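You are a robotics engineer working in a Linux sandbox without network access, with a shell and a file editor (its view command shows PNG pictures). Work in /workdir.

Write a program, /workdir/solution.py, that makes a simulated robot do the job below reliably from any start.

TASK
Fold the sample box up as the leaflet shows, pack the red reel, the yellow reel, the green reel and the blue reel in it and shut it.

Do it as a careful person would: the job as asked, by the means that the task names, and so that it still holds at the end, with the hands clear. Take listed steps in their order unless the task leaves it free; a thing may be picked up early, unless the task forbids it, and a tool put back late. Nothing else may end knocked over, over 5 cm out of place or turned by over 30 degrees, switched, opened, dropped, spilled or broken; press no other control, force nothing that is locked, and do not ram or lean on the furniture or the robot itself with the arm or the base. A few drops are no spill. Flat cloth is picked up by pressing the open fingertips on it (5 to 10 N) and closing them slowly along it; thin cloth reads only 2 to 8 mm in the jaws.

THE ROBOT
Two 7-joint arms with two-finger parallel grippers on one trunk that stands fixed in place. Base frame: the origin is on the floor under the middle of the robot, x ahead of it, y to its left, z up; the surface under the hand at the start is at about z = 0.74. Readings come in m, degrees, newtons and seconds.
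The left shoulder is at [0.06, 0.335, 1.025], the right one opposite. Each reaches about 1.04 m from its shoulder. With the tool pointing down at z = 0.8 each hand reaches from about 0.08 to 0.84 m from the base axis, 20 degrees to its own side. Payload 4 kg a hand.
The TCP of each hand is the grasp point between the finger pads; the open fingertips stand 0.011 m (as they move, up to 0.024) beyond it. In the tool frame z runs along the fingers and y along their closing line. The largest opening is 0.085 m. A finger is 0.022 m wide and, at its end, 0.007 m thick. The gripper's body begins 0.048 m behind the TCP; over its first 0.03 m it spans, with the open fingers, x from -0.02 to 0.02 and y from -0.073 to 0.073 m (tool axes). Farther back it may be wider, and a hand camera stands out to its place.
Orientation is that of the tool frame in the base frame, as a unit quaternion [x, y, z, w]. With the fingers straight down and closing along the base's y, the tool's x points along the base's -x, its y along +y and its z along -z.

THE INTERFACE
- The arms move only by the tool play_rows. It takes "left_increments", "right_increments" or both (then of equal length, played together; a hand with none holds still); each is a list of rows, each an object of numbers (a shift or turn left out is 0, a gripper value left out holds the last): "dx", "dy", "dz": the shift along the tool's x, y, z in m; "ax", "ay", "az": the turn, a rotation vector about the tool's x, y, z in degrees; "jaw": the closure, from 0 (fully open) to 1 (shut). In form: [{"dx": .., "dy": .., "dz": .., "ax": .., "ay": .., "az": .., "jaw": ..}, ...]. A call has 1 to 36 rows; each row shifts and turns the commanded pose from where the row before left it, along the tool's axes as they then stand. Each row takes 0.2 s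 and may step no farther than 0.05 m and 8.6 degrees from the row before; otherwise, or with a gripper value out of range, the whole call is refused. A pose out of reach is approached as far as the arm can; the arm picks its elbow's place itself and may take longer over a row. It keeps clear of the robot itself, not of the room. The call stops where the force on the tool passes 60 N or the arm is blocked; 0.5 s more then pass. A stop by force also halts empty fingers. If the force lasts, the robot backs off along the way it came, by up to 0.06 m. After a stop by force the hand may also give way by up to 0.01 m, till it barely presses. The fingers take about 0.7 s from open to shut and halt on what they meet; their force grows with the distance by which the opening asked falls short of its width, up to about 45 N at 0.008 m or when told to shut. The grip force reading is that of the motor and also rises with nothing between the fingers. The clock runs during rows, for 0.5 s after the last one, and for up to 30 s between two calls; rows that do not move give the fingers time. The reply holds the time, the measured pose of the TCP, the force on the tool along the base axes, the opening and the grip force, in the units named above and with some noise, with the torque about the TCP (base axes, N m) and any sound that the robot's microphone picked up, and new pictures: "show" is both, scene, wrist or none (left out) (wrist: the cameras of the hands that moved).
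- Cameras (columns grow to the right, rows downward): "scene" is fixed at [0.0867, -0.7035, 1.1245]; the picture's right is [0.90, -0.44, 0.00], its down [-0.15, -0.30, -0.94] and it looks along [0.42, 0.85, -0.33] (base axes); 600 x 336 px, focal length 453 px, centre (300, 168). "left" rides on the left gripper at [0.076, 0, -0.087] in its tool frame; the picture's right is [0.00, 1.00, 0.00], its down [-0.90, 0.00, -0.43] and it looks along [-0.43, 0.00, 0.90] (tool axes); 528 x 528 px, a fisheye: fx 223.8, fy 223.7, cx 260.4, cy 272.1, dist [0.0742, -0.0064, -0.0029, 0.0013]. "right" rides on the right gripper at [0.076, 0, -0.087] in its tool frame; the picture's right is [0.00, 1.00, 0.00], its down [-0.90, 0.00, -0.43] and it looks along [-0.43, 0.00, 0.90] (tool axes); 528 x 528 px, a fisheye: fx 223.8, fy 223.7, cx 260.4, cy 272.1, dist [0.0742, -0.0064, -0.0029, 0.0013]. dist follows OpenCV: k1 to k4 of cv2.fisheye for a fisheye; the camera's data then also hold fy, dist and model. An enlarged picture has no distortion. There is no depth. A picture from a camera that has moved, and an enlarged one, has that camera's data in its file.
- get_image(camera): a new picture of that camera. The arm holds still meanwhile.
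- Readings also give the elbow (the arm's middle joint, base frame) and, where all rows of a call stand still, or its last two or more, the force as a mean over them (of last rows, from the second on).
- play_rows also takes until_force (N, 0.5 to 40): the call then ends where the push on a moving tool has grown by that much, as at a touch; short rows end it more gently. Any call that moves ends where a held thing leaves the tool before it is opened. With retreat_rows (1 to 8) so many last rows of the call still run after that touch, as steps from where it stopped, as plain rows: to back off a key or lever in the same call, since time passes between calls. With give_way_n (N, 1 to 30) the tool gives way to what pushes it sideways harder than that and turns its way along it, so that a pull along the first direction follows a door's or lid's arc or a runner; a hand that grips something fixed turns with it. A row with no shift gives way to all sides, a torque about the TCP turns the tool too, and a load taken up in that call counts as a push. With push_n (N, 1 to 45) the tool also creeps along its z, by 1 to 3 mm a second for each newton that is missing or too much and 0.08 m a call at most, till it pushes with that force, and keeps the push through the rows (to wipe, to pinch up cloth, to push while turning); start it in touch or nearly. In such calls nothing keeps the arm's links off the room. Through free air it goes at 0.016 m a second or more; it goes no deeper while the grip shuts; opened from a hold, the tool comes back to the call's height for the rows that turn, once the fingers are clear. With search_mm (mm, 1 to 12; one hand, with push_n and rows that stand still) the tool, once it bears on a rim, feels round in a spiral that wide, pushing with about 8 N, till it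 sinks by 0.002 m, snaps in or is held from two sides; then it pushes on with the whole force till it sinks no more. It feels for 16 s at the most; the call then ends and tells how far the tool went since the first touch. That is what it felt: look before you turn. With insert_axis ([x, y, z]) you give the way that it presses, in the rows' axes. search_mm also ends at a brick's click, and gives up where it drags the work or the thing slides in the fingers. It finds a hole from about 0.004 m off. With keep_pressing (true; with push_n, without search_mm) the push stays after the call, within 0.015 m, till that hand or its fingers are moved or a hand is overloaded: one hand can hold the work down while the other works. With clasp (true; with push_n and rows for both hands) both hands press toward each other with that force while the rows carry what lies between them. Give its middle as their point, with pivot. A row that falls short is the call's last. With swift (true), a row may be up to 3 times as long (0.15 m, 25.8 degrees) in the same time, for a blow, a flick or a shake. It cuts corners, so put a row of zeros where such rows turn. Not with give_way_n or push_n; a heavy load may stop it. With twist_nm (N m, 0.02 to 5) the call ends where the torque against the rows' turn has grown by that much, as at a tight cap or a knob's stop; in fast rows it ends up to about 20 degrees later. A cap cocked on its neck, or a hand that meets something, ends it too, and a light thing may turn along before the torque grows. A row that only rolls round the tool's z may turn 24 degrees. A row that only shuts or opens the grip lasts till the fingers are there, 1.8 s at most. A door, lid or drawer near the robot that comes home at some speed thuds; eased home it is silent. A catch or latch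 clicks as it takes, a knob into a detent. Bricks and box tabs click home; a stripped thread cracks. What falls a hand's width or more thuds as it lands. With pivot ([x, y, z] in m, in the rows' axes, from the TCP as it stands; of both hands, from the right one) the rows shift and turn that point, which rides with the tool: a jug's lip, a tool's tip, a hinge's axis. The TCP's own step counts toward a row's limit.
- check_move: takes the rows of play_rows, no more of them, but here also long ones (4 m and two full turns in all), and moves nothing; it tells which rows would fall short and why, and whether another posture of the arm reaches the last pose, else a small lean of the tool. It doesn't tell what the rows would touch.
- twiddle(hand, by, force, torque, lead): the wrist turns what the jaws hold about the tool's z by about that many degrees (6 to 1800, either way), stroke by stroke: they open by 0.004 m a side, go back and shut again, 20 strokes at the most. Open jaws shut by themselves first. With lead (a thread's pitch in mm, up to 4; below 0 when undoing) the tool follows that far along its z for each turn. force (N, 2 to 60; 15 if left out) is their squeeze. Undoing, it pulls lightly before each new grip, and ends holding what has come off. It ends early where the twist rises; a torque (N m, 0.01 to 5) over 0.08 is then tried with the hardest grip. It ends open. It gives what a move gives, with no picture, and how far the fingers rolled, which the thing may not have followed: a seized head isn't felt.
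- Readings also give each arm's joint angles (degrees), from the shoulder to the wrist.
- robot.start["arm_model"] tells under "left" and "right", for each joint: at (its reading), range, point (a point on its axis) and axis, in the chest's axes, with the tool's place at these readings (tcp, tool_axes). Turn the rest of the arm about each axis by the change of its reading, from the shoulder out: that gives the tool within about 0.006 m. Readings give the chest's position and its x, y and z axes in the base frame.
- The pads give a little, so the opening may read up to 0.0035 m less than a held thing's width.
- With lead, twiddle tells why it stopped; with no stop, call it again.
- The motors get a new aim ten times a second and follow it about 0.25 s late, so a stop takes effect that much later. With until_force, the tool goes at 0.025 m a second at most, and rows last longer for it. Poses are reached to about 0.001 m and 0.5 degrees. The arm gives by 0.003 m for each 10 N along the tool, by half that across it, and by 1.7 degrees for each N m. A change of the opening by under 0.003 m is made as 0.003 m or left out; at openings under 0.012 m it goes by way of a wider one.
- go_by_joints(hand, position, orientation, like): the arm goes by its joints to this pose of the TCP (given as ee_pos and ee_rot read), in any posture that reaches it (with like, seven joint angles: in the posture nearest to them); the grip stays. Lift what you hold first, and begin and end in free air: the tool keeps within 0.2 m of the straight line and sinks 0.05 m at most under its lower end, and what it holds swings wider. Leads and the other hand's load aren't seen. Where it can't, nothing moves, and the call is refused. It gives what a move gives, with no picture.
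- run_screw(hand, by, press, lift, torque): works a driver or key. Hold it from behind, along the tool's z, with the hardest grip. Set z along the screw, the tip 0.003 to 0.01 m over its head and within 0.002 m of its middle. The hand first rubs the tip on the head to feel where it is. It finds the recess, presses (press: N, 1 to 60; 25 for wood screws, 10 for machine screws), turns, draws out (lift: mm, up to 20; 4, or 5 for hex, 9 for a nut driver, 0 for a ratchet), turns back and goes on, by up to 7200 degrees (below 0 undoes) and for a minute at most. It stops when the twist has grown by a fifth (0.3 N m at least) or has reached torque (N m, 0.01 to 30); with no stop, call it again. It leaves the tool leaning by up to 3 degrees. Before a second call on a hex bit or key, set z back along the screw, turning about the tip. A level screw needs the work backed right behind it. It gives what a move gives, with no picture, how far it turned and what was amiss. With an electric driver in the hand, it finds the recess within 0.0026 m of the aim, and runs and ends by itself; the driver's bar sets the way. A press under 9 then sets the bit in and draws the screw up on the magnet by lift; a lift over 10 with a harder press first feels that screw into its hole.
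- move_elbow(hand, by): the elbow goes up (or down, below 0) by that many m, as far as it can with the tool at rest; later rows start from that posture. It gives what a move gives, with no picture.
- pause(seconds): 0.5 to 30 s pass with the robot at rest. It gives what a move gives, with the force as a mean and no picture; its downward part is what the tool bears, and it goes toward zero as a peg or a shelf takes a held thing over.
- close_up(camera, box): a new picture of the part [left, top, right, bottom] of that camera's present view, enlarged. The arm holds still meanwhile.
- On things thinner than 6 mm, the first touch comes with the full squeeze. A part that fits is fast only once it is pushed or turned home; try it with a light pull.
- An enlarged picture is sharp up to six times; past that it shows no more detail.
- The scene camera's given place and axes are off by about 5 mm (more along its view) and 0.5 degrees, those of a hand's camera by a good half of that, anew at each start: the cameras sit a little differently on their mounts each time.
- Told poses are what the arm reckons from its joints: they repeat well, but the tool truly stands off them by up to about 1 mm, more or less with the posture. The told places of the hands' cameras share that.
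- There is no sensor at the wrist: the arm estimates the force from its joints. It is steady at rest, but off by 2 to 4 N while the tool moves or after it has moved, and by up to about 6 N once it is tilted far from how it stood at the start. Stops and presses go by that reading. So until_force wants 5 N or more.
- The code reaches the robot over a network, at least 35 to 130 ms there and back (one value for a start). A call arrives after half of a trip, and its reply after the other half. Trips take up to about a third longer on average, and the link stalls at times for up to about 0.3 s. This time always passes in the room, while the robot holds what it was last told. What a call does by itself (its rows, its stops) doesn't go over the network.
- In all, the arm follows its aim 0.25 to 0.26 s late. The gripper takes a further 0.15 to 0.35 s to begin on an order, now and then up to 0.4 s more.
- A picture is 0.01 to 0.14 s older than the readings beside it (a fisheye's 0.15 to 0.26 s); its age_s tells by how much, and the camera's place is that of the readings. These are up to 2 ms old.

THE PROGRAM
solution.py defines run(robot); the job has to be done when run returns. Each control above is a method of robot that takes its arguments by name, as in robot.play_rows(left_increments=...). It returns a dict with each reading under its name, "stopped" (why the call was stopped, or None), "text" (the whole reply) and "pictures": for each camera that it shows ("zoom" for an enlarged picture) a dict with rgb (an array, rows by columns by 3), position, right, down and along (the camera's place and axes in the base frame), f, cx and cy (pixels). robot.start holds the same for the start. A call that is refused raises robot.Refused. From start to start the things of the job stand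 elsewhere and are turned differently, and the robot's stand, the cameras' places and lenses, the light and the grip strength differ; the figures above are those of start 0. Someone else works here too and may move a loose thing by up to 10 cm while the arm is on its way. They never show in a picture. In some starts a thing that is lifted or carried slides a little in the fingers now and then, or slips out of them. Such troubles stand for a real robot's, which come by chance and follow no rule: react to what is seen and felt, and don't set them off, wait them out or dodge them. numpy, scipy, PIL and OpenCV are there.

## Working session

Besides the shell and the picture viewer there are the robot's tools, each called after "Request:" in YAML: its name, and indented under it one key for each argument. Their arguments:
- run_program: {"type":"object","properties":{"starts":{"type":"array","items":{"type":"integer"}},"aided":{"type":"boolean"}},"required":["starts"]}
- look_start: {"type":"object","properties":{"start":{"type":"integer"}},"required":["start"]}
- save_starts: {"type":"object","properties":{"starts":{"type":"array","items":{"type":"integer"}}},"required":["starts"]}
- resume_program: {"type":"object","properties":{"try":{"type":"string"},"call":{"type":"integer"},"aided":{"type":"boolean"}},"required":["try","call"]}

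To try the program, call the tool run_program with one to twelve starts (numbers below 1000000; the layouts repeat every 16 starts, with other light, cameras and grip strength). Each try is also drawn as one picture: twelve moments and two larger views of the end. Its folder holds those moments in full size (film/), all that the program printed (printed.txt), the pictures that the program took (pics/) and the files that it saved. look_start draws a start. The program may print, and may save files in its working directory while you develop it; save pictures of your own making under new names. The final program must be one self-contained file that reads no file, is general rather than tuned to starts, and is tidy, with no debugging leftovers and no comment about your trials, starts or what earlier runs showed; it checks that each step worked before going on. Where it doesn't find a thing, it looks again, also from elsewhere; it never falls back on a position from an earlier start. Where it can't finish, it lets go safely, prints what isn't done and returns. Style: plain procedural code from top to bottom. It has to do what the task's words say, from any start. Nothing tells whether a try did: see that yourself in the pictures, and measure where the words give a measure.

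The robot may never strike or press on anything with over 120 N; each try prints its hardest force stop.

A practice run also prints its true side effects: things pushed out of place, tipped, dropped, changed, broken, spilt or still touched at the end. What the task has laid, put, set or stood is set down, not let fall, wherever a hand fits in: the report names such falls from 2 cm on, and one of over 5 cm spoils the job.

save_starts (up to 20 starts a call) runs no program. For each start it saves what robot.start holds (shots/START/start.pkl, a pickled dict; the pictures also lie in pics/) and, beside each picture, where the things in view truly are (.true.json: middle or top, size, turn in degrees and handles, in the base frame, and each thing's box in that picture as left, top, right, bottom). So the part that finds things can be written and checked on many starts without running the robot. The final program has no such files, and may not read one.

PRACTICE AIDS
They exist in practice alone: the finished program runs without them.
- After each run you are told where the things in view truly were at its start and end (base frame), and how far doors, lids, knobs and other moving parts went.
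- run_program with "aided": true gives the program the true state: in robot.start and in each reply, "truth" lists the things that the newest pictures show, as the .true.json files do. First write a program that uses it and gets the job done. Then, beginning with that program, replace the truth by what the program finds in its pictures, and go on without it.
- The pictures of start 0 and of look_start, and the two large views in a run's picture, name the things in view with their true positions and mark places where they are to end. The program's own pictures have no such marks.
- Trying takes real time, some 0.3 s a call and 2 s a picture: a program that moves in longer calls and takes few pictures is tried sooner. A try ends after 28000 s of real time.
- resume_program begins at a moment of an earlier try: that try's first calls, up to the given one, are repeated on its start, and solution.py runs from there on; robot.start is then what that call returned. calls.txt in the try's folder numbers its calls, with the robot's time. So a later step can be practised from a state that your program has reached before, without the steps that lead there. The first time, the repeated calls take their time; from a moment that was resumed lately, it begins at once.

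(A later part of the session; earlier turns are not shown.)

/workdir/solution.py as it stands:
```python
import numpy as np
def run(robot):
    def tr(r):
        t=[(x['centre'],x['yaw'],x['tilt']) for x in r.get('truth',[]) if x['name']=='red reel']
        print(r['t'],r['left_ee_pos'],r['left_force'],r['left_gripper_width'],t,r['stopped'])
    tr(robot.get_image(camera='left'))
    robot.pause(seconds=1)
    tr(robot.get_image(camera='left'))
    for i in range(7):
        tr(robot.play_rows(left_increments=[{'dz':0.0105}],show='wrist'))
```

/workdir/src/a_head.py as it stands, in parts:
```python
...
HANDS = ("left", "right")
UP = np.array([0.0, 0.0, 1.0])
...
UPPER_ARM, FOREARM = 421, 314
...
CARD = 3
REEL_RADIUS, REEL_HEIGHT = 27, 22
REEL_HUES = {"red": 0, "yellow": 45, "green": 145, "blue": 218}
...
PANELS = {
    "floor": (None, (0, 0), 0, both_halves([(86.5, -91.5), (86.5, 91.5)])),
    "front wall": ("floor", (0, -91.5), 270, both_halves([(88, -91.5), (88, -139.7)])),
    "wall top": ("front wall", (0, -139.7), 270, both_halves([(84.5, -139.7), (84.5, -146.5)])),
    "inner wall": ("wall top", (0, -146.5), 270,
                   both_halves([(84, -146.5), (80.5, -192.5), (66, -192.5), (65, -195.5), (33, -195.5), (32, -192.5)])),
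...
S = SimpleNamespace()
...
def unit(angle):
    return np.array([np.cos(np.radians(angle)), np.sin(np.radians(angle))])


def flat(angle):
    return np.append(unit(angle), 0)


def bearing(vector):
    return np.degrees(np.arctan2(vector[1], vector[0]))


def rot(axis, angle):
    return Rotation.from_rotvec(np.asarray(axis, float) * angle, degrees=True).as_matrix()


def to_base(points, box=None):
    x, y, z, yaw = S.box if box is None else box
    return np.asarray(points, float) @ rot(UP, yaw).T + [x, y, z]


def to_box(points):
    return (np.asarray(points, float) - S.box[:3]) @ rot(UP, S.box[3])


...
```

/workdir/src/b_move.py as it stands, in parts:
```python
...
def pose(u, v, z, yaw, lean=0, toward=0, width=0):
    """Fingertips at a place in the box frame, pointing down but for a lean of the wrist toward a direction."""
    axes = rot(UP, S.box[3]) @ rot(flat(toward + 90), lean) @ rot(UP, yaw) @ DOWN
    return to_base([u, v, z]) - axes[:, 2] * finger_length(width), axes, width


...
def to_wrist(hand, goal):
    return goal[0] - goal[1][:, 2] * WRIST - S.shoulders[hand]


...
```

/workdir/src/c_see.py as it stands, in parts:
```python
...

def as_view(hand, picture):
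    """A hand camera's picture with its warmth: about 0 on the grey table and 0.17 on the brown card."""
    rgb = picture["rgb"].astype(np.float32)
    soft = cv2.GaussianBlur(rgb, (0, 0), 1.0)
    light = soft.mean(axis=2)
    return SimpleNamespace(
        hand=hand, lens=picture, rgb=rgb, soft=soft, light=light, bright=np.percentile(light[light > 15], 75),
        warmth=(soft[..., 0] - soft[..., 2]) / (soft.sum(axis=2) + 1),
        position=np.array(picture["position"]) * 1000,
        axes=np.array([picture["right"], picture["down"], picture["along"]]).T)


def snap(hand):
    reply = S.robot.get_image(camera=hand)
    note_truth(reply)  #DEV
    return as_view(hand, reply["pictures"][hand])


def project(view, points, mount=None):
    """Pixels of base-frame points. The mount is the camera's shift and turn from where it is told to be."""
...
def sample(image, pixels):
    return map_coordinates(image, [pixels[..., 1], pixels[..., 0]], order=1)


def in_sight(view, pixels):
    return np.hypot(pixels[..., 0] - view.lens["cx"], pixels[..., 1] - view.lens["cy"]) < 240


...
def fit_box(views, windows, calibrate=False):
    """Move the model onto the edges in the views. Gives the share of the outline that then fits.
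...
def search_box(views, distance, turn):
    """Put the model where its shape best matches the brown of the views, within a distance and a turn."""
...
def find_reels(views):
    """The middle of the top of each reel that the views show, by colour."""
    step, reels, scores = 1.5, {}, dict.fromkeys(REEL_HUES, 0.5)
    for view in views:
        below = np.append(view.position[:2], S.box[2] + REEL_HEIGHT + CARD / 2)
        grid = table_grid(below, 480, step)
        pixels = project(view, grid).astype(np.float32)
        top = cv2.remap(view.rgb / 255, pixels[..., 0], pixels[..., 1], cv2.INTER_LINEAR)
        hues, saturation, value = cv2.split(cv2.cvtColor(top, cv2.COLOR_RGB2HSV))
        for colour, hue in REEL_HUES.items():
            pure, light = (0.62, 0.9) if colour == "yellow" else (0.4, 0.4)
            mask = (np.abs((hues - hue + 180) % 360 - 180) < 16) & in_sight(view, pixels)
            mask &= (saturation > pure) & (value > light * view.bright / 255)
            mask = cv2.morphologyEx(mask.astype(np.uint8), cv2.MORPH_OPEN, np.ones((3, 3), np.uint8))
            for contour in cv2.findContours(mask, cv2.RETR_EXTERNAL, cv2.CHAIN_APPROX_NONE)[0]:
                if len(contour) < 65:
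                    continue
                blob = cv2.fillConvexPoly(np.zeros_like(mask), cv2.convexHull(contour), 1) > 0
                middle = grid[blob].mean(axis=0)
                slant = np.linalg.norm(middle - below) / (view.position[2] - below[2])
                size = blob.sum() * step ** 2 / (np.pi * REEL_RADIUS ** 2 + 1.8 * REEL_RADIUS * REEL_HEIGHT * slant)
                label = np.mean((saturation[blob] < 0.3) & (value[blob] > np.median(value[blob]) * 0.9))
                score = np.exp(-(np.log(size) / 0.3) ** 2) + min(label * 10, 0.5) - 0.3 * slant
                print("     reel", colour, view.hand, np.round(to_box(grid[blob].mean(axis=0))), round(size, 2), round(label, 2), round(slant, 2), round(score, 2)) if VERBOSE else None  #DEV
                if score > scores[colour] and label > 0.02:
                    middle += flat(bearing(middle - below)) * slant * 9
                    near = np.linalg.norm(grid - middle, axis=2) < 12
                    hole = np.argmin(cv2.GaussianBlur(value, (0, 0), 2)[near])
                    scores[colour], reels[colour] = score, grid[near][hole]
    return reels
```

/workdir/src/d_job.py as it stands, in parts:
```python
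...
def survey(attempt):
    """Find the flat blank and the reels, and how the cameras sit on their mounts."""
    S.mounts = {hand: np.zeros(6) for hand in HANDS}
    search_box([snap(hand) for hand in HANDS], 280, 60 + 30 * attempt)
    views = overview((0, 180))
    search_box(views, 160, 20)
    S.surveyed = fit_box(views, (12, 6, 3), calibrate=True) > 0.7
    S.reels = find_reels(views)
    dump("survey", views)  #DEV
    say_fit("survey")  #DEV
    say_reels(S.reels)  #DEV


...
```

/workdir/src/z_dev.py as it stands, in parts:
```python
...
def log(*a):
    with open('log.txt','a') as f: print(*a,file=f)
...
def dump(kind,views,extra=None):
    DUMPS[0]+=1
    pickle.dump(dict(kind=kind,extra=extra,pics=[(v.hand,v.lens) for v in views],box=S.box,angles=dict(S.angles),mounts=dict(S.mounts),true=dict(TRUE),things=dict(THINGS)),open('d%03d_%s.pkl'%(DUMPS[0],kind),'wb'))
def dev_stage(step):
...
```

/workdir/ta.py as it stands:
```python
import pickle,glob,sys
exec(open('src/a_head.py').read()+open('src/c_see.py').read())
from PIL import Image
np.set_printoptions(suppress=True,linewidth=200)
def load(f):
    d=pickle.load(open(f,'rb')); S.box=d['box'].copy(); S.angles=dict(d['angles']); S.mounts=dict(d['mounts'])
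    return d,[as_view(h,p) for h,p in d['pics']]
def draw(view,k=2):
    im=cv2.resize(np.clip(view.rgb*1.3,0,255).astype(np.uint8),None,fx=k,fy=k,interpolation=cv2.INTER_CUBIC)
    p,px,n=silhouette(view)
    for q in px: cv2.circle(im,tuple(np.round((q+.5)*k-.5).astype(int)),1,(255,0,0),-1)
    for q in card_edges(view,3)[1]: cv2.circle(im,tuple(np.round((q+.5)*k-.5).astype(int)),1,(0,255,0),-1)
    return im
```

Request:
resume_program:
  try: "063_start27"
  call: 293
  aided: true

```text
start 27: the program crashed; ended at 724 s after 1 calls; force stops 0; side effects: none; picture: runs/064_start27/film.png
truly, at the start (base frame, m): sample box middle [0.427, -0.003, 0.741], turned -13.0 degrees; red reel middle [0.669, 0.228, 0.751], turned 28.0 degrees; sample box inside top [0.427, -0.002, 0.743], turned -13.0 degrees; yellow reel middle [0.731, 0.089, 0.751], turned 81.0 degrees; green reel middle [0.586, -0.145, 0.751], turned -167.0 degrees; blue reel middle [0.753, -0.197, 0.751], turned -29.0 degrees; sample box lid middle [0.48, 0.217, 0.741], turned to 0.0 degrees (shut 90.0, open 0.0); sample box right lid wing middle [0.578, 0.197, 0.741], turned to 0.0 degrees (shut 90.0, open 0.0); sample box lid flap middle [0.504, 0.32, 0.741], turned to 0.0 degrees (shut 90.0, open 0.0); sample box left lid wing middle [0.382, 0.243, 0.741], turned to 0.0 degrees (shut 90.0, open 0.0); sample box back wall middle [0.454, 0.109, 0.741], turned to -0.0 degrees (shut 90.0, open 0.0); sample box right back ear middle [0.561, 0.083, 0.741], turned to 0.0 degrees (shut 90.0, open 0.0); sample box left back ear middle [0.346, 0.134, 0.741], turned to 0.0 degrees (shut 90.0, open 0.0); alcohol bottle middle [0.425, -0.345, 0.783], turned -90.0 degrees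; sample box inner wall middle [0.387, -0.169, 0.741], turned to 0.0 degrees (shut 90.0, open 0.0); sample box wall top middle [0.394, -0.142, 0.741], turned to -0.0 degrees (shut 90.0, open 0.0)
truly, at the end (base frame, m): sample box middle [0.414, -0.059, 0.741], turned -14.0 degrees; red reel middle [0.669, 0.228, 0.751], turned 28.0 degrees; sample box inside top [0.415, -0.057, 0.743], turned -14.0 degrees; yellow reel middle [0.731, 0.089, 0.751], turned 81.0 degrees; green reel middle [0.586, -0.145, 0.751], turned -167.0 degrees; blue reel middle [0.753, -0.197, 0.751], turned -29.0 degrees; sample box right lid wing middle [0.541, 0.116, 0.828], turned to 96.2 degrees (shut 90.0, open 0.0); alcohol bottle middle [0.425, -0.345, 0.783], turned -90.0 degrees; grease pot middle [0.36, -0.379, 0.763], turned -90.0 degrees; sample box lid flap middle [0.483, 0.209, 0.873], turned to 74.1 degrees (shut 90.0, open 0.0); needle case middle [0.425, -0.415, 0.775], turned -90.0 degrees; nozzle tube middle [0.36, -0.451, 0.77], turned -90.0 degrees; sample box lid middle [0.465, 0.142, 0.811], turned to -1.1 degrees (shut 90.0, open 0.0); oil dropper middle [0.425, -0.48, 0.779], turned -90.0 degrees; sample box wall top middle [0.393, -0.144, 0.79], turned to 90.5 degrees (shut 90.0, open 0.0); box leaflet middle [0.903, 0.111, 0.873], turned -85.0 degrees
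truly, parts that move: sample box lid turns from 90 (shut) to 0 (open) degrees: 0 at the start, -1.6 to 9.8 on the way, -1.1 at the end; sample box right lid wing turns from 90 (shut) to 0 (open) degrees: 0 at the start, 0 to 161.1 on the way, 96.2 at the end; sample box lid flap turns from 90 (shut) to 0 (open) degrees: 0 at the start, 0 to 125.4 on the way, 74.1 at the end; sample box left lid wing turns from 90 (shut) to 0 (open) degrees: 0 at the start, 0 to 159.5 on the way, 95.2 at the end; sample box back wall turns from 90 (shut) to 0 (open) degrees: -0 at the start, -0.2 to 84.3 on the way, 31.6 at the end; sample box right back ear turns from 90 (shut) to 0 (open) degrees: 0 at the start, -36.5 to 145 on the way, 85.8 at the end; sample box left back ear turns from 90 (shut) to 0 (open) degrees: 0 at the start, -26.5 to 143.5 on the way, 85.2 at the end; sample box inner wall turns from 90 (shut) to 0 (open) degrees: 0 at the start, 0 to 109.6 on the way, 88.6 at the end
Traceback (most recent call last):
  File "solution.py", line 6, in run
    tr(robot.get_image(camera='left'))
    ~~^^^^^^^^^^^^^^^^^^^^^^^^^^^^^^^^
  File "solution.py", line 5, in tr
    print(r['t'],r['left_ee_pos'],r['left_force'],r['left_gripper_width'],t,r['stopped'])
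          ~^^^^^
KeyError: 't'
```

```bash
cd /workdir && sed -i "s/print(r\['t'\].*/print([r.get(k) for k in ('t','left_ee_pos','left_force','stopped')],t)/" solution.py
```

```text
(no output)
```

Request:
resume_program:
  try: "063_start27"
  call: 293
  aided: true

```text
start 27: the program ran to its end; ended at 731 s after 10 calls; force stops 0; side effects: none; picture: runs/065_start27/film.png
truly, at the start (base frame, m): sample box middle [0.427, -0.003, 0.741], turned -13.0 degrees; red reel middle [0.669, 0.228, 0.751], turned 28.0 degrees; sample box inside top [0.427, -0.002, 0.743], turned -13.0 degrees; yellow reel middle [0.731, 0.089, 0.751], turned 81.0 degrees; green reel middle [0.586, -0.145, 0.751], turned -167.0 degrees; blue reel middle [0.753, -0.197, 0.751], turned -29.0 degrees; sample box lid middle [0.48, 0.217, 0.741], turned to 0.0 degrees (shut 90.0, open 0.0); sample box right lid wing middle [0.578, 0.197, 0.741], turned to 0.0 degrees (shut 90.0, open 0.0); sample box lid flap middle [0.504, 0.32, 0.741], turned to 0.0 degrees (shut 90.0, open 0.0); sample box left lid wing middle [0.382, 0.243, 0.741], turned to 0.0 degrees (shut 90.0, open 0.0); sample box back wall middle [0.454, 0.109, 0.741], turned to -0.0 degrees (shut 90.0, open 0.0); sample box right back ear middle [0.561, 0.083, 0.741], turned to 0.0 degrees (shut 90.0, open 0.0); sample box left back ear middle [0.346, 0.134, 0.741], turned to 0.0 degrees (shut 90.0, open 0.0); alcohol bottle middle [0.425, -0.345, 0.783], turned -90.0 degrees; sample box inner wall middle [0.387, -0.169, 0.741], turned to 0.0 degrees (shut 90.0, open 0.0); sample box wall top middle [0.394, -0.142, 0.741], turned to -0.0 degrees (shut 90.0, open 0.0)
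truly, at the end (base frame, m): sample box middle [0.414, -0.059, 0.741], turned -14.0 degrees; red reel middle [0.642, 0.297, 0.751], turned 23.0 degrees; sample box inside top [0.415, -0.057, 0.743], turned -14.0 degrees; yellow reel middle [0.731, 0.089, 0.751], turned 81.0 degrees; green reel middle [0.586, -0.145, 0.751], turned -167.0 degrees; blue reel middle [0.753, -0.197, 0.751], turned -29.0 degrees; sample box right lid wing middle [0.541, 0.116, 0.828], turned to 96.2 degrees (shut 90.0, open 0.0); alcohol bottle middle [0.425, -0.345, 0.783], turned -90.0 degrees; grease pot middle [0.36, -0.379, 0.763], turned -90.0 degrees; needle case middle [0.425, -0.415, 0.775], turned -90.0 degrees; nozzle tube middle [0.36, -0.451, 0.77], turned -90.0 degrees; sample box lid flap middle [0.483, 0.209, 0.873], turned to 74.1 degrees (shut 90.0, open 0.0); sample box lid middle [0.465, 0.142, 0.811], turned to -1.1 degrees (shut 90.0, open 0.0); oil dropper middle [0.425, -0.48, 0.779], turned -90.0 degrees; sample box wall top middle [0.393, -0.144, 0.79], turned to 90.5 degrees (shut 90.0, open 0.0); sample box front wall middle [0.392, -0.148, 0.766], turned to 89.4 degrees (shut 90.0, open 0.0)
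truly, parts that move: sample box lid turns from 90 (shut) to 0 (open) degrees: 0 at the start, -1.1 to 0 on the way, -1.1 at the end; sample box right lid wing turns from 90 (shut) to 0 (open) degrees: 0 at the start, 0 to 96.2 on the way, 96.2 at the end; sample box lid flap turns from 90 (shut) to 0 (open) degrees: 0 at the start, 0 to 74.1 on the way, 74.1 at the end; sample box left lid wing turns from 90 (shut) to 0 (open) degrees: 0 at the start, 0 to 0 on the way, 0 at the end; sample box back wall turns from 90 (shut) to 0 (open) degrees: -0 at the start, -0 to -0 on the way, -0 at the end; sample box right back ear turns from 90 (shut) to 0 (open) degrees: 0 at the start, 0 to 0 on the way, 0 at the end; sample box left back ear turns from 90 (shut) to 0 (open) degrees: 0 at the start, 0 to 0 on the way, 0 at the end; sample box inner wall turns from 90 (shut) to 0 (open) degrees: 0 at the start, 0 to 0 on the way, 0 at the end
[None, None, None, None] [([0.669, 0.228, 0.751], 28.0, 0)]
[None, None, None, None] [([0.669, 0.228, 0.751], 28.0, 0)]
[726.2, [0.67, 0.2261, 0.8232], [0.1, 0.7, 0.9], None] [([0.662, 0.247, 0.751], 28.0, 0)]
[727.0, [0.6698, 0.2265, 0.8124], [0.2, 0.3, 0.8], None] [([0.642, 0.297, 0.751], 23.0, 0)]
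[727.7, [0.6701, 0.2254, 0.8018], [-0.1, -0.4, -0.3], None] [([0.642, 0.297, 0.751], 23.0, 0)]
[728.5, [0.6696, 0.2259, 0.7914], [0.6, -0.1, 0.4], None] [([0.642, 0.297, 0.751], 23.0, 0)]
[729.2, [0.6702, 0.2257, 0.7809], [-0.1, 0.0, 0.5], None] [([0.642, 0.297, 0.751], 23.0, 0)]
[730.0, [0.6699, 0.226, 0.7705], [0.2, 1.3, 0.4], None] [([0.642, 0.297, 0.751], 23.0, 0)]
[730.8, [0.6695, 0.2256, 0.7598], [0.2, 0.9, 1.8], None] [([0.642, 0.297, 0.751], 23.0, 0)]
```

```bash
cd /workdir
cat > tw.py <<'E'
exec(open('/workdir/ta.py').read())
import json
S.mounts={h:np.zeros(6) for h in HANDS}; R=[]
for n in range(56):
    st=pickle.load(open('shots/%d/start.pkl'%n,'rb')); T={}
    for cam in ('scene','left','right'):
        for t in json.load(open('shots/%d/pics/000_%s.true.json'%(n,cam)))['things']: T[t['name']]=t
    b=T['sample box']; S.box=np.array([*(np.array(b['centre'][:2])*1000),740,b['yaw']])
    for h in HANDS:
        v=as_view(h,st['pictures'][h])
        def col(pts):
            px=project(v,to_base(pts)); px=px[in_sight(v,px)]; c=np.stack([sample(v.soft[...,i],px) for i in range(3)],1); c=c[c.mean(1)>45]
            return np.median(np.log(c[:,[0,2]]/c[:,1:2]),axis=0) if len(c)>5 else [np.nan]*2
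        card=col([[u,w,3] for u in range(-70,71,10) for w in range(-80,300,10)]); table=col([[u,w,0] for u in range(140,200,5) for w in range(-200,300,10)])
        g=v.rgb[470:510,215:305].reshape(-1,3).mean(0); grip=np.log(g[[0,2]]/g[1])
        ok=(v.light>0.6*v.bright); c=np.log(v.soft[ok][:,[0,2]]/v.soft[ok][:,1:2]+1e-3)
        H,xe,ye=np.histogram2d(c[:,0],c[:,1],bins=80,range=[[-.6,.6]]*2); H=cv2.GaussianBlur(H,(0,0),1); i,j=np.unravel_index(H.argmax(),H.shape)
        R.append([n,*card,*table,*grip,g[1],v.bright,xe[i]+.0075,ye[j]+.0075])
R=np.array(R); p=lambda a:np.round(np.nanpercentile(a,[0,5,50,95,100],axis=0).T,3)
print('table',p(R[:,3:5]),'card-table',p(R[:,1:3]-R[:,3:5]),'grip-table',p(R[:,5:7]-R[:,3:5]),'lvl',p(R[:,7:9]),'mode-table',p(R[:,9:11]-R[:,3:5]),sep='\n')
E
python tw.py
```

```text
table
[[-0.213 -0.065 -0.002  0.049  0.073]
 [-0.158 -0.133 -0.059 -0.003  0.104]]
card-table
[[ 0.187  0.194  0.206  0.211  0.217]
 [-0.292 -0.279 -0.272 -0.266 -0.262]]
grip-table
[[-0.01   0.05   0.079  0.108  0.143]
 [-0.131 -0.09  -0.042 -0.009  0.027]]
lvl
[[  9.546  14.18   18.572  24.675  31.59 ]
 [ 66.285  85.236  98.97  121.86  135.96 ]]
mode-table
[[-0.018 -0.011  0.002  0.211  0.214]
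 [-0.28  -0.277  0.001  0.015  0.02 ]]
```

```bash
cd /workdir && python - <<'E'
p='src/c_see.py'; s=open(p).read()
s=s.replace('''def as_view(hand, picture):
    """A hand camera's picture with its warmth: about 0 on the grey table and 0.17 on the brown card."""
    rgb = picture["rgb"].astype(np.float32)
''','''def colour_gains(rgb):
    """Gains that undo a camera's colour cast, from the two commonest tints in its picture: table and card."""
    soft = cv2.GaussianBlur(rgb.astype(np.float32), (0, 0), 1.5) + 1
    lit = soft[soft[..., 1] > 0.6 * np.percentile(soft[..., 1], 85)]
    counts, edges, _ = np.histogram2d(*np.log(lit[:, ::2] / lit[:, 1:2]).T, bins=160, range=[[-0.8, 0.8]] * 2)
    counts = np.sqrt(cv2.GaussianBlur(counts, (0, 0), 1.5))
    pairs = counts + np.roll(counts, np.round(100 * np.subtract(TABLE_TINT, CARD_TINT)).astype(int), (0, 1))
    red, blue = np.exp(TABLE_TINT - edges[list(np.unravel_index(pairs.argmax(), pairs.shape))] - 0.005)
    return np.float32([red, 1, blue])


def as_view(hand, picture):
    """A hand camera's picture with its warmth: about 0 on the grey table and 0.17 on the brown card."""
    rgb = picture["rgb"] * S.gains[hand]
''')
open(p,'w').write(s)
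p='src/a_head.py'; s=open(p).read()
s=s.replace('''REEL_RADIUS, REEL''','''TABLE_TINT, CARD_TINT = (0, -0.06), (0.21, -0.33)   # logarithms of red and of blue over green
REEL_RADIUS, REEL''')
open(p,'w').write(s)
p='src/d_job.py'; s=open(p).read()
s=s.replace('''    search_box([snap(hand) for hand in HANDS], 280, 60 + 30 * attempt)
''','''    pictures = {hand: S.robot.get_image(camera=hand)["pictures"][hand] for hand in HANDS}
    S.gains = {hand: colour_gains(pictures[hand]["rgb"]) for hand in HANDS}
    search_box([as_view(hand, pictures[hand]) for hand in HANDS], 280, 60 + 30 * attempt)
''')
open(p,'w').write(s)
p='src/z_dev.py'; s=open(p).read()
s=s.replace("mounts=dict(S.mounts),","mounts=dict(S.mounts),gains=dict(S.gains),")
open(p,'w').write(s)
p='ta.py'; s=open(p).read()
s=s.replace("    return d,[as_view","""    S.gains=d.get('gains') or {h:colour_gains(np.array(Image.open(sorted(glob.glob(f.rsplit('/',1)[0]+'/pics/*_%s.png'%h))[0]).convert('RGB'))) for h in HANDS}
    return d,[as_view""")
open(p,'w').write(s)
E
cat > tw2.py <<'E'
exec(open('/workdir/ta.py').read())
import json
S.mounts={h:np.zeros(6) for h in HANDS}; R=[]; E=[]
for n in range(56):
    st=pickle.load(open('shots/%d/start.pkl'%n,'rb')); T={}
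    for cam in ('scene','left','right'):
        for t in json.load(open('shots/%d/pics/000_%s.true.json'%(n,cam)))['things']: T[t['name']]=t
    b=T['sample box']; true=S.box=np.array([*(np.array(b['centre'][:2])*1000),740,b['yaw']])
    S.gains={h:colour_gains(st['pictures'][h]['rgb']) for h in HANDS}; vs=[as_view(h,st['pictures'][h]) for h in HANDS]
    for v in vs:
        def col(pts):
            px=project(v,to_base(pts)); px=px[in_sight(v,px)]; w=sample(v.warmth,px)[sample(v.light,px)>45]
            return np.median(w) if len(w)>5 else np.nan
        R.append([col([[u,w,3] for u in range(-70,71,10) for w in range(-80,300,10)]),col([[u,w,0] for u in range(140,200,5) for w in range(-200,300,10)])])
    S.box=np.array([450,0,740,0.]); S.angles=dict.fromkeys(PANELS,0.); search_box(vs,280,60); E.append(np.abs(S.box-true))
print(np.round(np.nanpercentile(R,[0,5,50,95,100],axis=0).T,3)); print(np.round(np.percentile(E,[50,95,100],axis=0).T,1))
E
python tw2.py; python - <<'E'
exec(open('/workdir/ta.py').read())
d,vs=load('runs/063_start25/d001_survey.pkl'); print(fit_box(vs,(12,6,3),True),S.last_fit)
E
```

```text
[[0.17  0.172 0.176 0.18  0.182]
 [0.016 0.018 0.023 0.028 0.032]]
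[[1. 4. 5.]
 [1. 4. 7.]
 [0. 0. 0.]
 [1. 1. 1.]]
0.8713942307692307 (np.int64(725), np.int64(832), np.float64(0.22217581694225969))
```

```bash
cd /workdir && cat > tk.py <<'E'
import pickle
exec(open('src/a_head.py').read()+open('src/b_move.py').read())
np.set_printoptions(suppress=True,linewidth=200)
S.shoulders={'left':np.array([60,335,1025.]),'right':np.array([60,-335,1025.])}
st=pickle.load(open('runs/063_start28/state_fold_lid_parts.pkl','rb')); S.shoulders=st['shoulders']; print(S.shoulders)
def skeleton(hand,goal,swing):
    mirror, across = (1 if hand == "left" else -1), flat(90)
    line = to_wrist(hand, goal)
    span = min(np.linalg.norm(line), UPPER_ARM + FOREARM - 1)
    bend = np.degrees(np.arccos((span ** 2 - UPPER_ARM ** 2 - FOREARM ** 2) / (2 * UPPER_ARM * FOREARM)))
    rise = bearing([UPPER_ARM, 0] + FOREARM * unit(bend))
    upper = (rot(UP, bearing(line)) @ rot(across, bearing([line[2], np.hypot(*line[:2])])) @ rot(UP, -mirror * swing) @ rot(across, -rise))
    s=S.shoulders[hand]; P=[s,s+upper[:,2]*UPPER_ARM,s+line,goal[0]-goal[1][:,2]*100]
    return np.concatenate([np.linspace(a,b,20) for a,b in zip(P,P[1:])])
def gap(l,r,sl=30,sr=30):
    a,b=skeleton('left',l,sl),skeleton('right',r,sr); D=np.linalg.norm(a[:,None]-b,axis=2); i,j=np.unravel_index(D.argmin(),D.shape)
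    return '%.0f(%d,%d)'%(D.min(),i,j)
def tilt(p,t):
    tip=p[0]+p[1][:,2]*24; ax=rot(flat(S.box[3]),t)@p[1]; return tip-ax[:,2]*24,ax,0
if __name__=='__main__':
  for name,box in (('ok1',(413,-48,-12)),('ok18',(357,2,-4)),('ok13',(357,-71,-11)),('fail1',(529,-56,-10)),('fail2',(548,-64,-14))):
    S.box=np.array([*box[:2],740,box[2]]); h=pose(50,205,3,180,10,0,85)
    for t in (0,12,20):
      print(name,t,[[gap(h,tilt(pose(u,205,z,0),t),sl) for u,z in((-138,0),(-105,30),(-90,30),(-62,12))] for sl in(30,55)])
E
python tk.py
```

```text
{'left': array([  60.46588,  335.32424, 1024.8    ]), 'right': array([  57.1338, -334.4772, 1024.8   ])}
ok1 0 [['180(11,39)', '152(30,39)', '140(30,39)', '124(32,39)'], ['197(11,39)', '172(31,39)', '160(32,39)', '133(59,59)']]
ok1 12 [['209(59,59)', '180(58,59)', '166(58,59)', '135(59,59)'], ['209(59,59)', '180(58,59)', '166(58,59)', '135(59,59)']]
ok1 20 [['212(59,59)', '183(59,59)', '168(58,59)', '139(59,59)'], ['212(59,59)', '183(59,59)', '168(58,59)', '139(59,59)']]
ok18 0 [['156(7,39)', '161(9,39)', '164(58,59)', '133(59,59)'], ['172(6,39)', '179(58,59)', '164(58,59)', '133(59,59)']]
ok18 12 [['209(59,59)', '180(58,59)', '166(58,59)', '135(59,59)'], ['209(59,59)', '180(58,59)', '166(58,59)', '135(59,59)']]
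ok18 20 [['212(59,59)', '183(59,59)', '168(58,59)', '139(59,59)'], ['212(59,59)', '183(59,59)', '168(58,59)', '139(59,59)']]
ok13 0 [['186(9,39)', '176(31,39)', '162(32,39)', '133(59,59)'], ['205(8,39)', '179(58,59)', '164(58,59)', '133(59,59)']]
ok13 12 [['209(59,59)', '180(58,59)', '166(58,59)', '135(59,59)'], ['209(59,59)', '180(58,59)', '166(58,59)', '135(59,59)']]
ok13 20 [['212(59,59)', '183(59,59)', '168(58,59)', '139(59,59)'], ['212(59,59)', '183(59,59)', '168(58,59)', '139(59,59)']]
fail1 0 [['137(27,39)', '104(28,39)', '96(28,39)', '86(30,39)'], ['153(27,39)', '128(28,39)', '118(29,39)', '102(31,39)']]
fail1 12 [['188(29,39)', '161(29,39)', '153(30,39)', '135(59,59)'], ['206(30,39)', '180(31,43)', '166(58,59)', '135(59,59)']]
fail1 20 [['212(59,59)', '183(59,59)', '168(58,59)', '139(59,59)'], ['212(59,59)', '183(59,59)', '168(58,59)', '139(59,59)']]
fail2 0 [['102(26,39)', '73(27,39)', '67(28,39)', '62(29,39)'], ['115(26,39)', '96(27,39)', '89(28,41)', '77(30,39)']]
fail2 12 [['158(27,39)', '136(28,39)', '131(29,41)', '123(31,39)'], ['176(28,39)', '155(30,43)', '147(30,43)', '135(59,59)']]
fail2 20 [['200(28,39)', '177(30,43)', '168(58,59)', '139(59,59)'], ['212(59,59)', '183(59,59)', '168(58,59)', '139(59,59)']]
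```

```bash
cd /workdir && python - <<'E'
p='src/c_see.py'; s=open(p).read()
a=s.index('                label = np.mean(')
s=s[:a]+'''                middle += flat(bearing(middle - below)) * slant * 9
                near = np.linalg.norm(grid - middle, axis=2) < 12
                hole = np.argmin(smooth[near])
                usual = np.median(value[blob])
                depth = 1 - smooth[near][hole] / usual
                label = np.mean((saturation[blob] < 0.3) & (value[blob] > usual * 0.9))
                score = np.exp(-(np.log(size) / 0.3) ** 2) + min(label * 10, 0.5) - 0.3 * slant
                print("     reel", colour, view.hand, np.round(to_box(grid[blob].mean(axis=0))), np.round([size, label, depth, slant, score, usual * 255 / view.bright], 2)) if VERBOSE else None  #DEV
                if score > scores[colour] and (label > 0.02 or depth > 0.25):
                    scores[colour], reels[colour] = score, grid[near][hole]
    return reels
'''
s=s.replace('''        for colour, hue in REEL_HUES.items():
            pure''','''        smooth = cv2.GaussianBlur(value, (0, 0), 1.6)
        for colour, hue in REEL_HUES.items():
            pure''')
open(p,'w').write(s)
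E
python te.py reel 'runs/063*/d*reel*.pkl' 'runs/063*/d*packed.pkl' 'runs/063*/d*survey.pkl' 'runs/059*/d*reel*.pkl' 'runs/059*/d*packed.pkl'
```

```text
059_start1/d032_reel.pkl yellow 
059_start1/d035_reels.pkl yellow r g b
059_start13/d024_reel.pkl yellow r
063_start19/d036_reels.pkl yellow r
063_start19/d041_reels.pkl yellow r
063_start19/d046_reels.pkl yellow r
063_start19/d051_reels.pkl yellow r b
063_start19/d056_reels.pkl yellow r
063_start19/d061_reels.pkl yellow r b
063_start19/d066_reels.pkl yellow r
063_start19/d071_reels.pkl yellow r b
063_start19/d076_reels.pkl yellow r b
063_start19/d078_reels.pkl yellow r
063_start19/d083_reels.pkl yellow r b
063_start19/d084_reels.pkl yellow r g b
063_start19/d085_reels.pkl yellow r g
063_start19/d090_reels.pkl yellow r b
063_start19/d091_reels.pkl yellow r g b
063_start19/d092_reels.pkl yellow r
063_start25/d001_survey.pkl None r!4 y g b
063_start25/d002_survey.pkl None r!5 y g b
063_start25/d003_survey.pkl None r!4 y g b
063_start27/d026_reels.pkl red y g b
063_start27/d027_reels.pkl red 
```

```bash
cd /workdir && wc -l src/*.py && cat src/a_head.py src/b_move.py
```

```text
  122 src/a_head.py
  227 src/b_move.py
  246 src/c_see.py
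  634 src/d_job.py
   61 src/z_dev.py
 1290 total
"""Fold the sample box as the leaflet shows, pack the four reels in it and shut it.

Lengths are in mm and angles in degrees. The box frame has its origin on the table under the middle
of the box's floor, with u across the blank away from the robot, v toward the lid and z up. A
direction in that frame is an angle from u. A hand's pose is (TCP, axes, opening) in the base frame.
"""
from types import SimpleNamespace

import cv2
import numpy as np
from scipy.ndimage import map_coordinates
from scipy.optimize import least_squares
from scipy.spatial.transform import Rotation

HANDS = ("left", "right")
UP = np.array([0.0, 0.0, 1.0])
DOWN = np.diag([-1.0, 1.0, -1.0])
OPEN = 85
TIP = 11            # half the width of a fingertip
UPPER_ARM, FOREARM = 421, 314
WRIST = 310         # from the TCP back to the wrist
REACH = 690         # from the shoulder to the wrist, with some bend left in the elbow
APART = 280         # between two hands that turn or pass each other
TABLE = 740
CARD = 3
TABLE_TINT, CARD_TINT = (0, -0.06), (0.21, -0.33)   # logarithms of red and of blue over green
REEL_RADIUS, REEL_HEIGHT = 27, 22
REEL_HUES = {"red": 0, "yellow": 45, "green": 145, "blue": 218}
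REEL_SPOTS = {"red": (33, 33), "yellow": (-33, 33), "green": (33, -33), "blue": (-33, -33)}
SIDES = {"far": 1, "near": -1}
ENDS = {"front": -1, "back": 1}


def both_halves(half):
    return half + [(-u, v) for u, v in half[::-1]]


# The flat blank. For each panel: what it hangs on, a point of its crease, the direction from the
# crease to its free edge, and its outline.
PANELS = {
    "floor": (None, (0, 0), 0, both_halves([(86.5, -91.5), (86.5, 91.5)])),
    "front wall": ("floor", (0, -91.5), 270, both_halves([(88, -91.5), (88, -139.7)])),
    "wall top": ("front wall", (0, -139.7), 270, both_halves([(84.5, -139.7), (84.5, -146.5)])),
    "inner wall": ("wall top", (0, -146.5), 270,
                   both_halves([(84, -146.5), (80.5, -192.5), (66, -192.5), (65, -195.5), (33, -195.5), (32, -192.5)])),
    "back wall": ("floor", (0, 91.5), 90, both_halves([(88, 91.5), (88, 139.7)])),
    "lid": ("back wall", (0, 139.7), 90, both_halves([(83.5, 139.7), (83.5, 312.6)])),
    "flap": ("lid", (0, 312.6), 90, both_halves([(77.5, 312.6), (65.5, 352.5)])),
}
for _side, _sign in SIDES.items():
    for _name, _parent, _crease, _outward, _outline in (
            ("side", "floor", (86.5, 0), 90 - 90 * _sign, [(86.5, -88.3), (134, -88.3), (134, 88.3), (86.5, 88.3)]),
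            ("front ear", _side + " side", (110, -88.3), 270,
             [(89.5, -88.3), (89.5, -148), (122, -148), (132.3, -128.5), (132.3, -88.3)]),
            ("back ear", _side + " side", (110, 88.3), 90,
             [(89.5, 88.3), (89.5, 143), (122.5, 143), (132.3, 122), (132.3, 88.3)]),
            ("wing", "lid", (82, 226), 90 - 90 * _sign,
             [(82, 145.5), (91.5, 148), (101.7, 156.7), (112, 170.5), (122, 189), (122, 291), (82, 305.5)])):
        PANELS[f"{_side} {_name}"] = (_parent, (_sign * _crease[0], _crease[1]), _outward,
                                      [(_sign * u, v) for u, v in _outline])

S = SimpleNamespace()


class Setback(Exception):
    """A step went wrong; it may be tried again."""


class Unfinished(Exception):
    """The job can't be finished."""


# ---------------------------------------------------------------- geometry

def unit(angle):
    return np.array([np.cos(np.radians(angle)), np.sin(np.radians(angle))])


def flat(angle):
    return np.append(unit(angle), 0)


def bearing(vector):
    return np.degrees(np.arctan2(vector[1], vector[0]))


def rot(axis, angle):
    return Rotation.from_rotvec(np.asarray(axis, float) * angle, degrees=True).as_matrix()


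def to_base(points, box=None):
    x, y, z, yaw = S.box if box is None else box
    return np.asarray(points, float) @ rot(UP, yaw).T + [x, y, z]


def to_box(points):
    return (np.asarray(points, float) - S.box[:3]) @ rot(UP, S.box[3])


def folded(name, points, angles):
    """Where points of a flat panel are, in the box frame, with the creases at these angles."""
    points = np.asarray(points, float)
    while name != "floor":
        parent, crease, outward, _ = PANELS[name]
        pivot = np.append(crease, CARD / 2)
        points = (points - pivot) @ rot(flat(outward - 90), angles[name]).T + pivot
        name = parent
    return points


def rim(name, spacing):
    """Points all round a flat panel, and the outward normal at each."""
    corners = np.array(PANELS[name][3], float)
    following = np.roll(corners, -1, axis=0)
    sense = np.sign(np.sum(corners[:, 0] * following[:, 1] - corners[:, 1] * following[:, 0]))
    points, normals = [], []
    for a, b in zip(corners, following):
        length = np.linalg.norm(b - a)
        count = int(np.ceil(length / spacing))
        points += [[*(a + (b - a) * (i + 0.5) / count), 0] for i in range(count)]
        normals += [np.array([b[1] - a[1], a[0] - b[0], 0]) * sense / length] * count
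    return np.array(points), np.array(normals)


# ---------------------------------------------------------------- moving

def other(hand):
    return "right" if hand == "left" else "left"


def finger_length(width):
    """How far the fingertips stand beyond the TCP at this opening."""
    return np.interp(width, [0, 17, 34, 51, 68, 85], [24, 24.3, 23.2, 20.5, 16.7, 11])


def pose(u, v, z, yaw, lean=0, toward=0, width=0):
    """Fingertips at a place in the box frame, pointing down but for a lean of the wrist toward a direction."""
    axes = rot(UP, S.box[3]) @ rot(flat(toward + 90), lean) @ rot(UP, yaw) @ DOWN
    return to_base([u, v, z]) - axes[:, 2] * finger_length(width), axes, width


def stroke(crease, outward, yaw, places, width=0):
    """Poses that put the fingertips' inner lower edge at (beyond the crease, height[, inward lean])."""
    poses = []
    for beyond, z, *lean in places:
        c, s = unit(sum(lean))
        u, v = crease + unit(outward) * (beyond + TIP * c)
        poses.append(pose(u, v, z + TIP * s, yaw, sum(lean), outward + 180, width))
    return poses


def shifted(start, by, width=None):
    return start[0] + by, start[1], start[2] if width is None else width


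def measured(hand):
    return (np.array(S.reply[hand + "_ee_pos"]) * 1000, Rotation.from_quat(S.reply[hand + "_ee_rot"]).as_matrix(),
            S.reply[hand + "_gripper_width"] * 1000)


def fingertips(hand):
    tcp, axes, width = measured(hand)
    return to_box(tcp + axes[:, 2] * finger_length(width))


def force(hand):
    return np.array(S.reply[hand + "_force"])


def to_wrist(hand, goal):
    return goal[0] - goal[1][:, 2] * WRIST - S.shoulders[hand]


def stretch(hand, goal):
    """The distance from the shoulder to the wrist in this pose."""
    return np.linalg.norm(to_wrist(hand, goal))


def posture(hand, goal, swing):
    """The joint angles for a pose, with the elbow swung outward from straight up by an angle."""
    mirror, across = (1 if hand == "left" else -1), flat(90)
    line = to_wrist(hand, goal)
    span = min(np.linalg.norm(line), UPPER_ARM + FOREARM - 1)
    bend = np.degrees(np.arccos((span ** 2 - UPPER_ARM ** 2 - FOREARM ** 2) / (2 * UPPER_ARM * FOREARM)))
    rise = bearing([UPPER_ARM, 0] + FOREARM * unit(bend))
    upper = (rot(UP, bearing(line)) @ rot(across, bearing([line[2], np.hypot(*line[:2])]))
             @ rot(UP, -mirror * swing) @ rot(across, -rise))
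    wrist = (upper @ rot(across, bend)).T @ goal[1] @ rot(UP, 180)
    shoulder, wrist = Rotation.from_matrix([upper, wrist]).as_euler("ZYZ", degrees=True)
    return np.concatenate([shoulder, [bend], wrist]) * [-mirror, 1, mirror, 1, mirror, 1, mirror]


def best_swing(hand, poses):
    """The elbow's swing that keeps the wrist bent and off its stop in these poses.

    A moderate outward swing is preferred: it keeps the elbow off the trunk and the other arm.
    """
    def merit(swing):
        joints = np.array([posture(hand, goal, swing) for goal in poses])
        roll = np.unwrap(joints[:, 6], period=360)
        return min(joints[:, 5].min() - 10, 170 - np.abs(roll).max(), 22) - 0.2 * abs(swing - 30)

    return max(range(-10, 61, 5), key=merit)


def turn_between(first, second):
    return Rotation.from_matrix(first[1].T @ second[1]).as_rotvec(degrees=True)


def fill_in(paths, step):
    """Poses of the hands, one set a row, from where they are aimed through their paths."""
    trail, last = [], S.aim
    for goals in zip(*paths.values()):
        goals = dict(zip(paths, goals))
        count = max(max(np.linalg.norm(goal[0] - last[hand][0]) / step,
                        np.linalg.norm(turn_between(last[hand], goal)) / 8) for hand, goal in goals.items())
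        for share in np.linspace(0, 1, max(int(np.ceil(count - 1e-6)), 1) + 1)[1:]:
            trail.append({hand: (last[hand][0] + (goal[0] - last[hand][0]) * share,
                                 last[hand][1] @ rot(turn_between(last[hand], goal), share), goal[2])
                          for hand, goal in goals.items()})
        last = goals
    return trail


def row(first, second):
    change = np.append(first[1].T @ (second[0] - first[0]) / 1000, turn_between(first, second))
    return {**dict(zip(("dx", "dy", "dz", "ax", "ay", "az"), map(float, change))), "jaw": float(1 - second[2] / OPEN)}


def move(step=40, carrying=False, **paths):
    """Move the named hands through their lists of poses, together."""
    trail = fill_in(paths, step)
    while trail:
        part = [S.aim] + trail[:36]
        rows = {hand + "_increments": [row(a[hand], b[hand]) for a, b in zip(part, part[1:])] for hand in paths}
        S.reply = S.robot.play_rows(**rows)
        note(S.reply)  #DEV
        text, stopped = S.reply["text"], S.reply["stopped"]
        short = [hand for hand in paths if hand + " hand out of reach" in text]
        for hand in HANDS:
            goal = part[-1].get(hand, S.aim[hand])
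            rebased = hand in short or (stopped and hand in paths)
            S.aim = {**S.aim, hand: (*measured(hand)[:2], goal[2]) if rebased else goal}
        if not stopped:
            if any(np.linalg.norm(S.aim[hand][0] - part[-1][hand][0]) > 10 for hand in short):
                raise Setback("a hand fell short of its aim")
            trail = trail[36:]
        elif carrying or "left the tool" not in text:
            raise Setback(stopped)
        else:
            trail = fill_in({hand: [poses[hand] for poses in trail[int(text.split("stopped in row")[1].split()[0]) - 1:]]
                             for hand in paths}, step)


def wait(seconds):
    S.reply = S.robot.pause(seconds=seconds)


def take_posture(hand, goal, swing):
    """Turn the hand where it is into the pose, and set its elbow."""
    joints = posture(hand, goal, swing)
    if np.abs(joints - S.reply[hand + "_joint angles"]).max() < 12:
        return
    try:
        S.reply = S.robot.go_by_joints(hand=hand, position=list(goal[0] / 1000), like=list(joints),
                                       orientation=list(Rotation.from_matrix(goal[1]).as_quat()))
    except S.robot.Refused as refusal:
        print("the arm keeps its posture:", refusal)
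        log("   REFUSED", refusal)  #DEV
        return
    note(S.reply)  #DEV
    log("   posture", hand, swing, np.round(joints), S.reply[hand + "_joint angles"]) if np.abs(joints - S.reply[hand + "_joint angles"]).max() > 10 else None  #DEV
    S.aim = {**S.aim, hand: (*measured(hand)[:2], S.aim[hand][2]) if S.reply["stopped"] else (*goal[:2], S.aim[hand][2])}
    if S.reply["stopped"]:
        raise Setback(S.reply["stopped"])


def within_reach(hand, tcp):
    """The place, or one nearer to the shoulder, that an upright hand can get to."""
    line = to_wrist(hand, (tcp, DOWN))
    level = np.hypot(*line[:2])
    return tcp - line * [1, 1, 0] / level * max(level - np.sqrt((REACH + 20) ** 2 - line[2] ** 2), 0)


def upright(hand, height):
    """The hand's pose with its fingertips raised to a height and pointing straight down."""
    tcp, axes, width = S.aim[hand]
    u, v, z = to_box(tcp + axes[:, 2] * finger_length(width))
    yaw = bearing([axes[1, 1] - axes[0, 0], -axes[1, 0] - axes[0, 1]])
    tcp, axes, width = pose(u, v, max(z, height), yaw - S.box[3], width=width)
    return within_reach(hand, tcp), axes, width


def swung(hand, start, tcp):
    """An upright pose brought to another place, turning with the arm so that the wrist need not."""
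    turn = bearing(tcp - S.shoulders[hand]) - bearing(start[0] - S.shoulders[hand])
    return within_reach(hand, tcp), rot(UP, turn) @ start[1], start[2]


def travel(height=100, work=None, **goals):
    """Bring the hands over (u, v) with a yaw and an opening, in postures that suit the poses of their work.

    A yaw of None leaves the wrist as it is. The hands turn, or swap sides, well apart.
    """
    let_up()
    starts = {hand: upright(hand, height) for hand in HANDS}
    paths = {hand: [shifted(S.aim[hand], UP * max(height - 30 - fingertips(hand)[2], 0)), starts[hand]]
             for hand in HANDS}
    ends, swings, turning = {}, {}, False
    for hand, (u, v, yaw, width) in goals.items():
        ends[hand] = pose(u, v, height, yaw or 0, width=width)
        ends[hand] = shifted(swung(hand, starts[hand] if yaw is None else ends[hand], ends[hand][0]), 0, width)
        swings[hand] = best_swing(hand, [ends[hand]] + (work or {}).get(hand, []))
        turning |= abs(posture(hand, ends[hand], swings[hand])[6] - S.reply[hand + "_joint angles"][6]) > 50
    gaps = np.linspace(starts["left"][0] - starts["right"][0], ends["left"][0] - ends["right"][0], 21)
    distances = np.linalg.norm(gaps[:, :2], axis=1)
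    if turning or distances.min() < min(distances[0], distances[-1], 220) - 20:
        spread = max(np.sqrt(max(APART ** 2 - gaps[10, 0] ** 2, 0)) - gaps[10, 1], 0) / 2 * flat(90)
        places = {hand: (starts[hand][0] + ends[hand][0]) / 2 + sign * spread for hand, sign in zip(HANDS, (1, -1))}
        move(**{hand: paths[hand] + [swung(hand, starts[hand], places[hand])] for hand in HANDS})
        for hand in HANDS:
            take_posture(hand, swung(hand, ends[hand], places[hand]), swings[hand])
        paths = {hand: [] for hand in HANDS}
    move(**{hand: paths[hand] + [ends[hand]] * 2 for hand in HANDS})
    for hand in HANDS:
        take_posture(hand, ends[hand], swings[hand])


def press(hand, u, v, yaw, lean, toward, newtons, level=CARD, width=OPEN):
    """Press the open fingertips on the box with a force, to hold it while the other hand works."""
    over = [pose(u, v, level + z, yaw, lean, toward, width) for z in (65, 25, 25)]
    move(step=20, **{hand: over})
    unloaded = force(hand)
    S.pressing[hand] = shifted(over[-1], -18 * UP)
    move(step=5, **{hand: [shifted(over[-1], -15 * UP), shifted(over[-1], -31 * UP)]})
    for _ in range(6):
        load = force(hand) - unloaded
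        if abs(load[2] - newtons) < 2.5:
            break
        move(step=5, **{hand: [shifted(S.aim[hand], (load - newtons * UP) / [3, 3, 2.6])]})
    say("press", hand)  #DEV
    if abs(load[2] - newtons) > 8 or abs(fingertips(hand)[2] - level) > 7:
        raise Setback("the holding hand did not come to rest on the box")


def let_up():
    """Take a holding hand's load off the box."""
    for hand in list(S.pressing):
        move(step=10, **{hand: [S.pressing.pop(hand)]})
```

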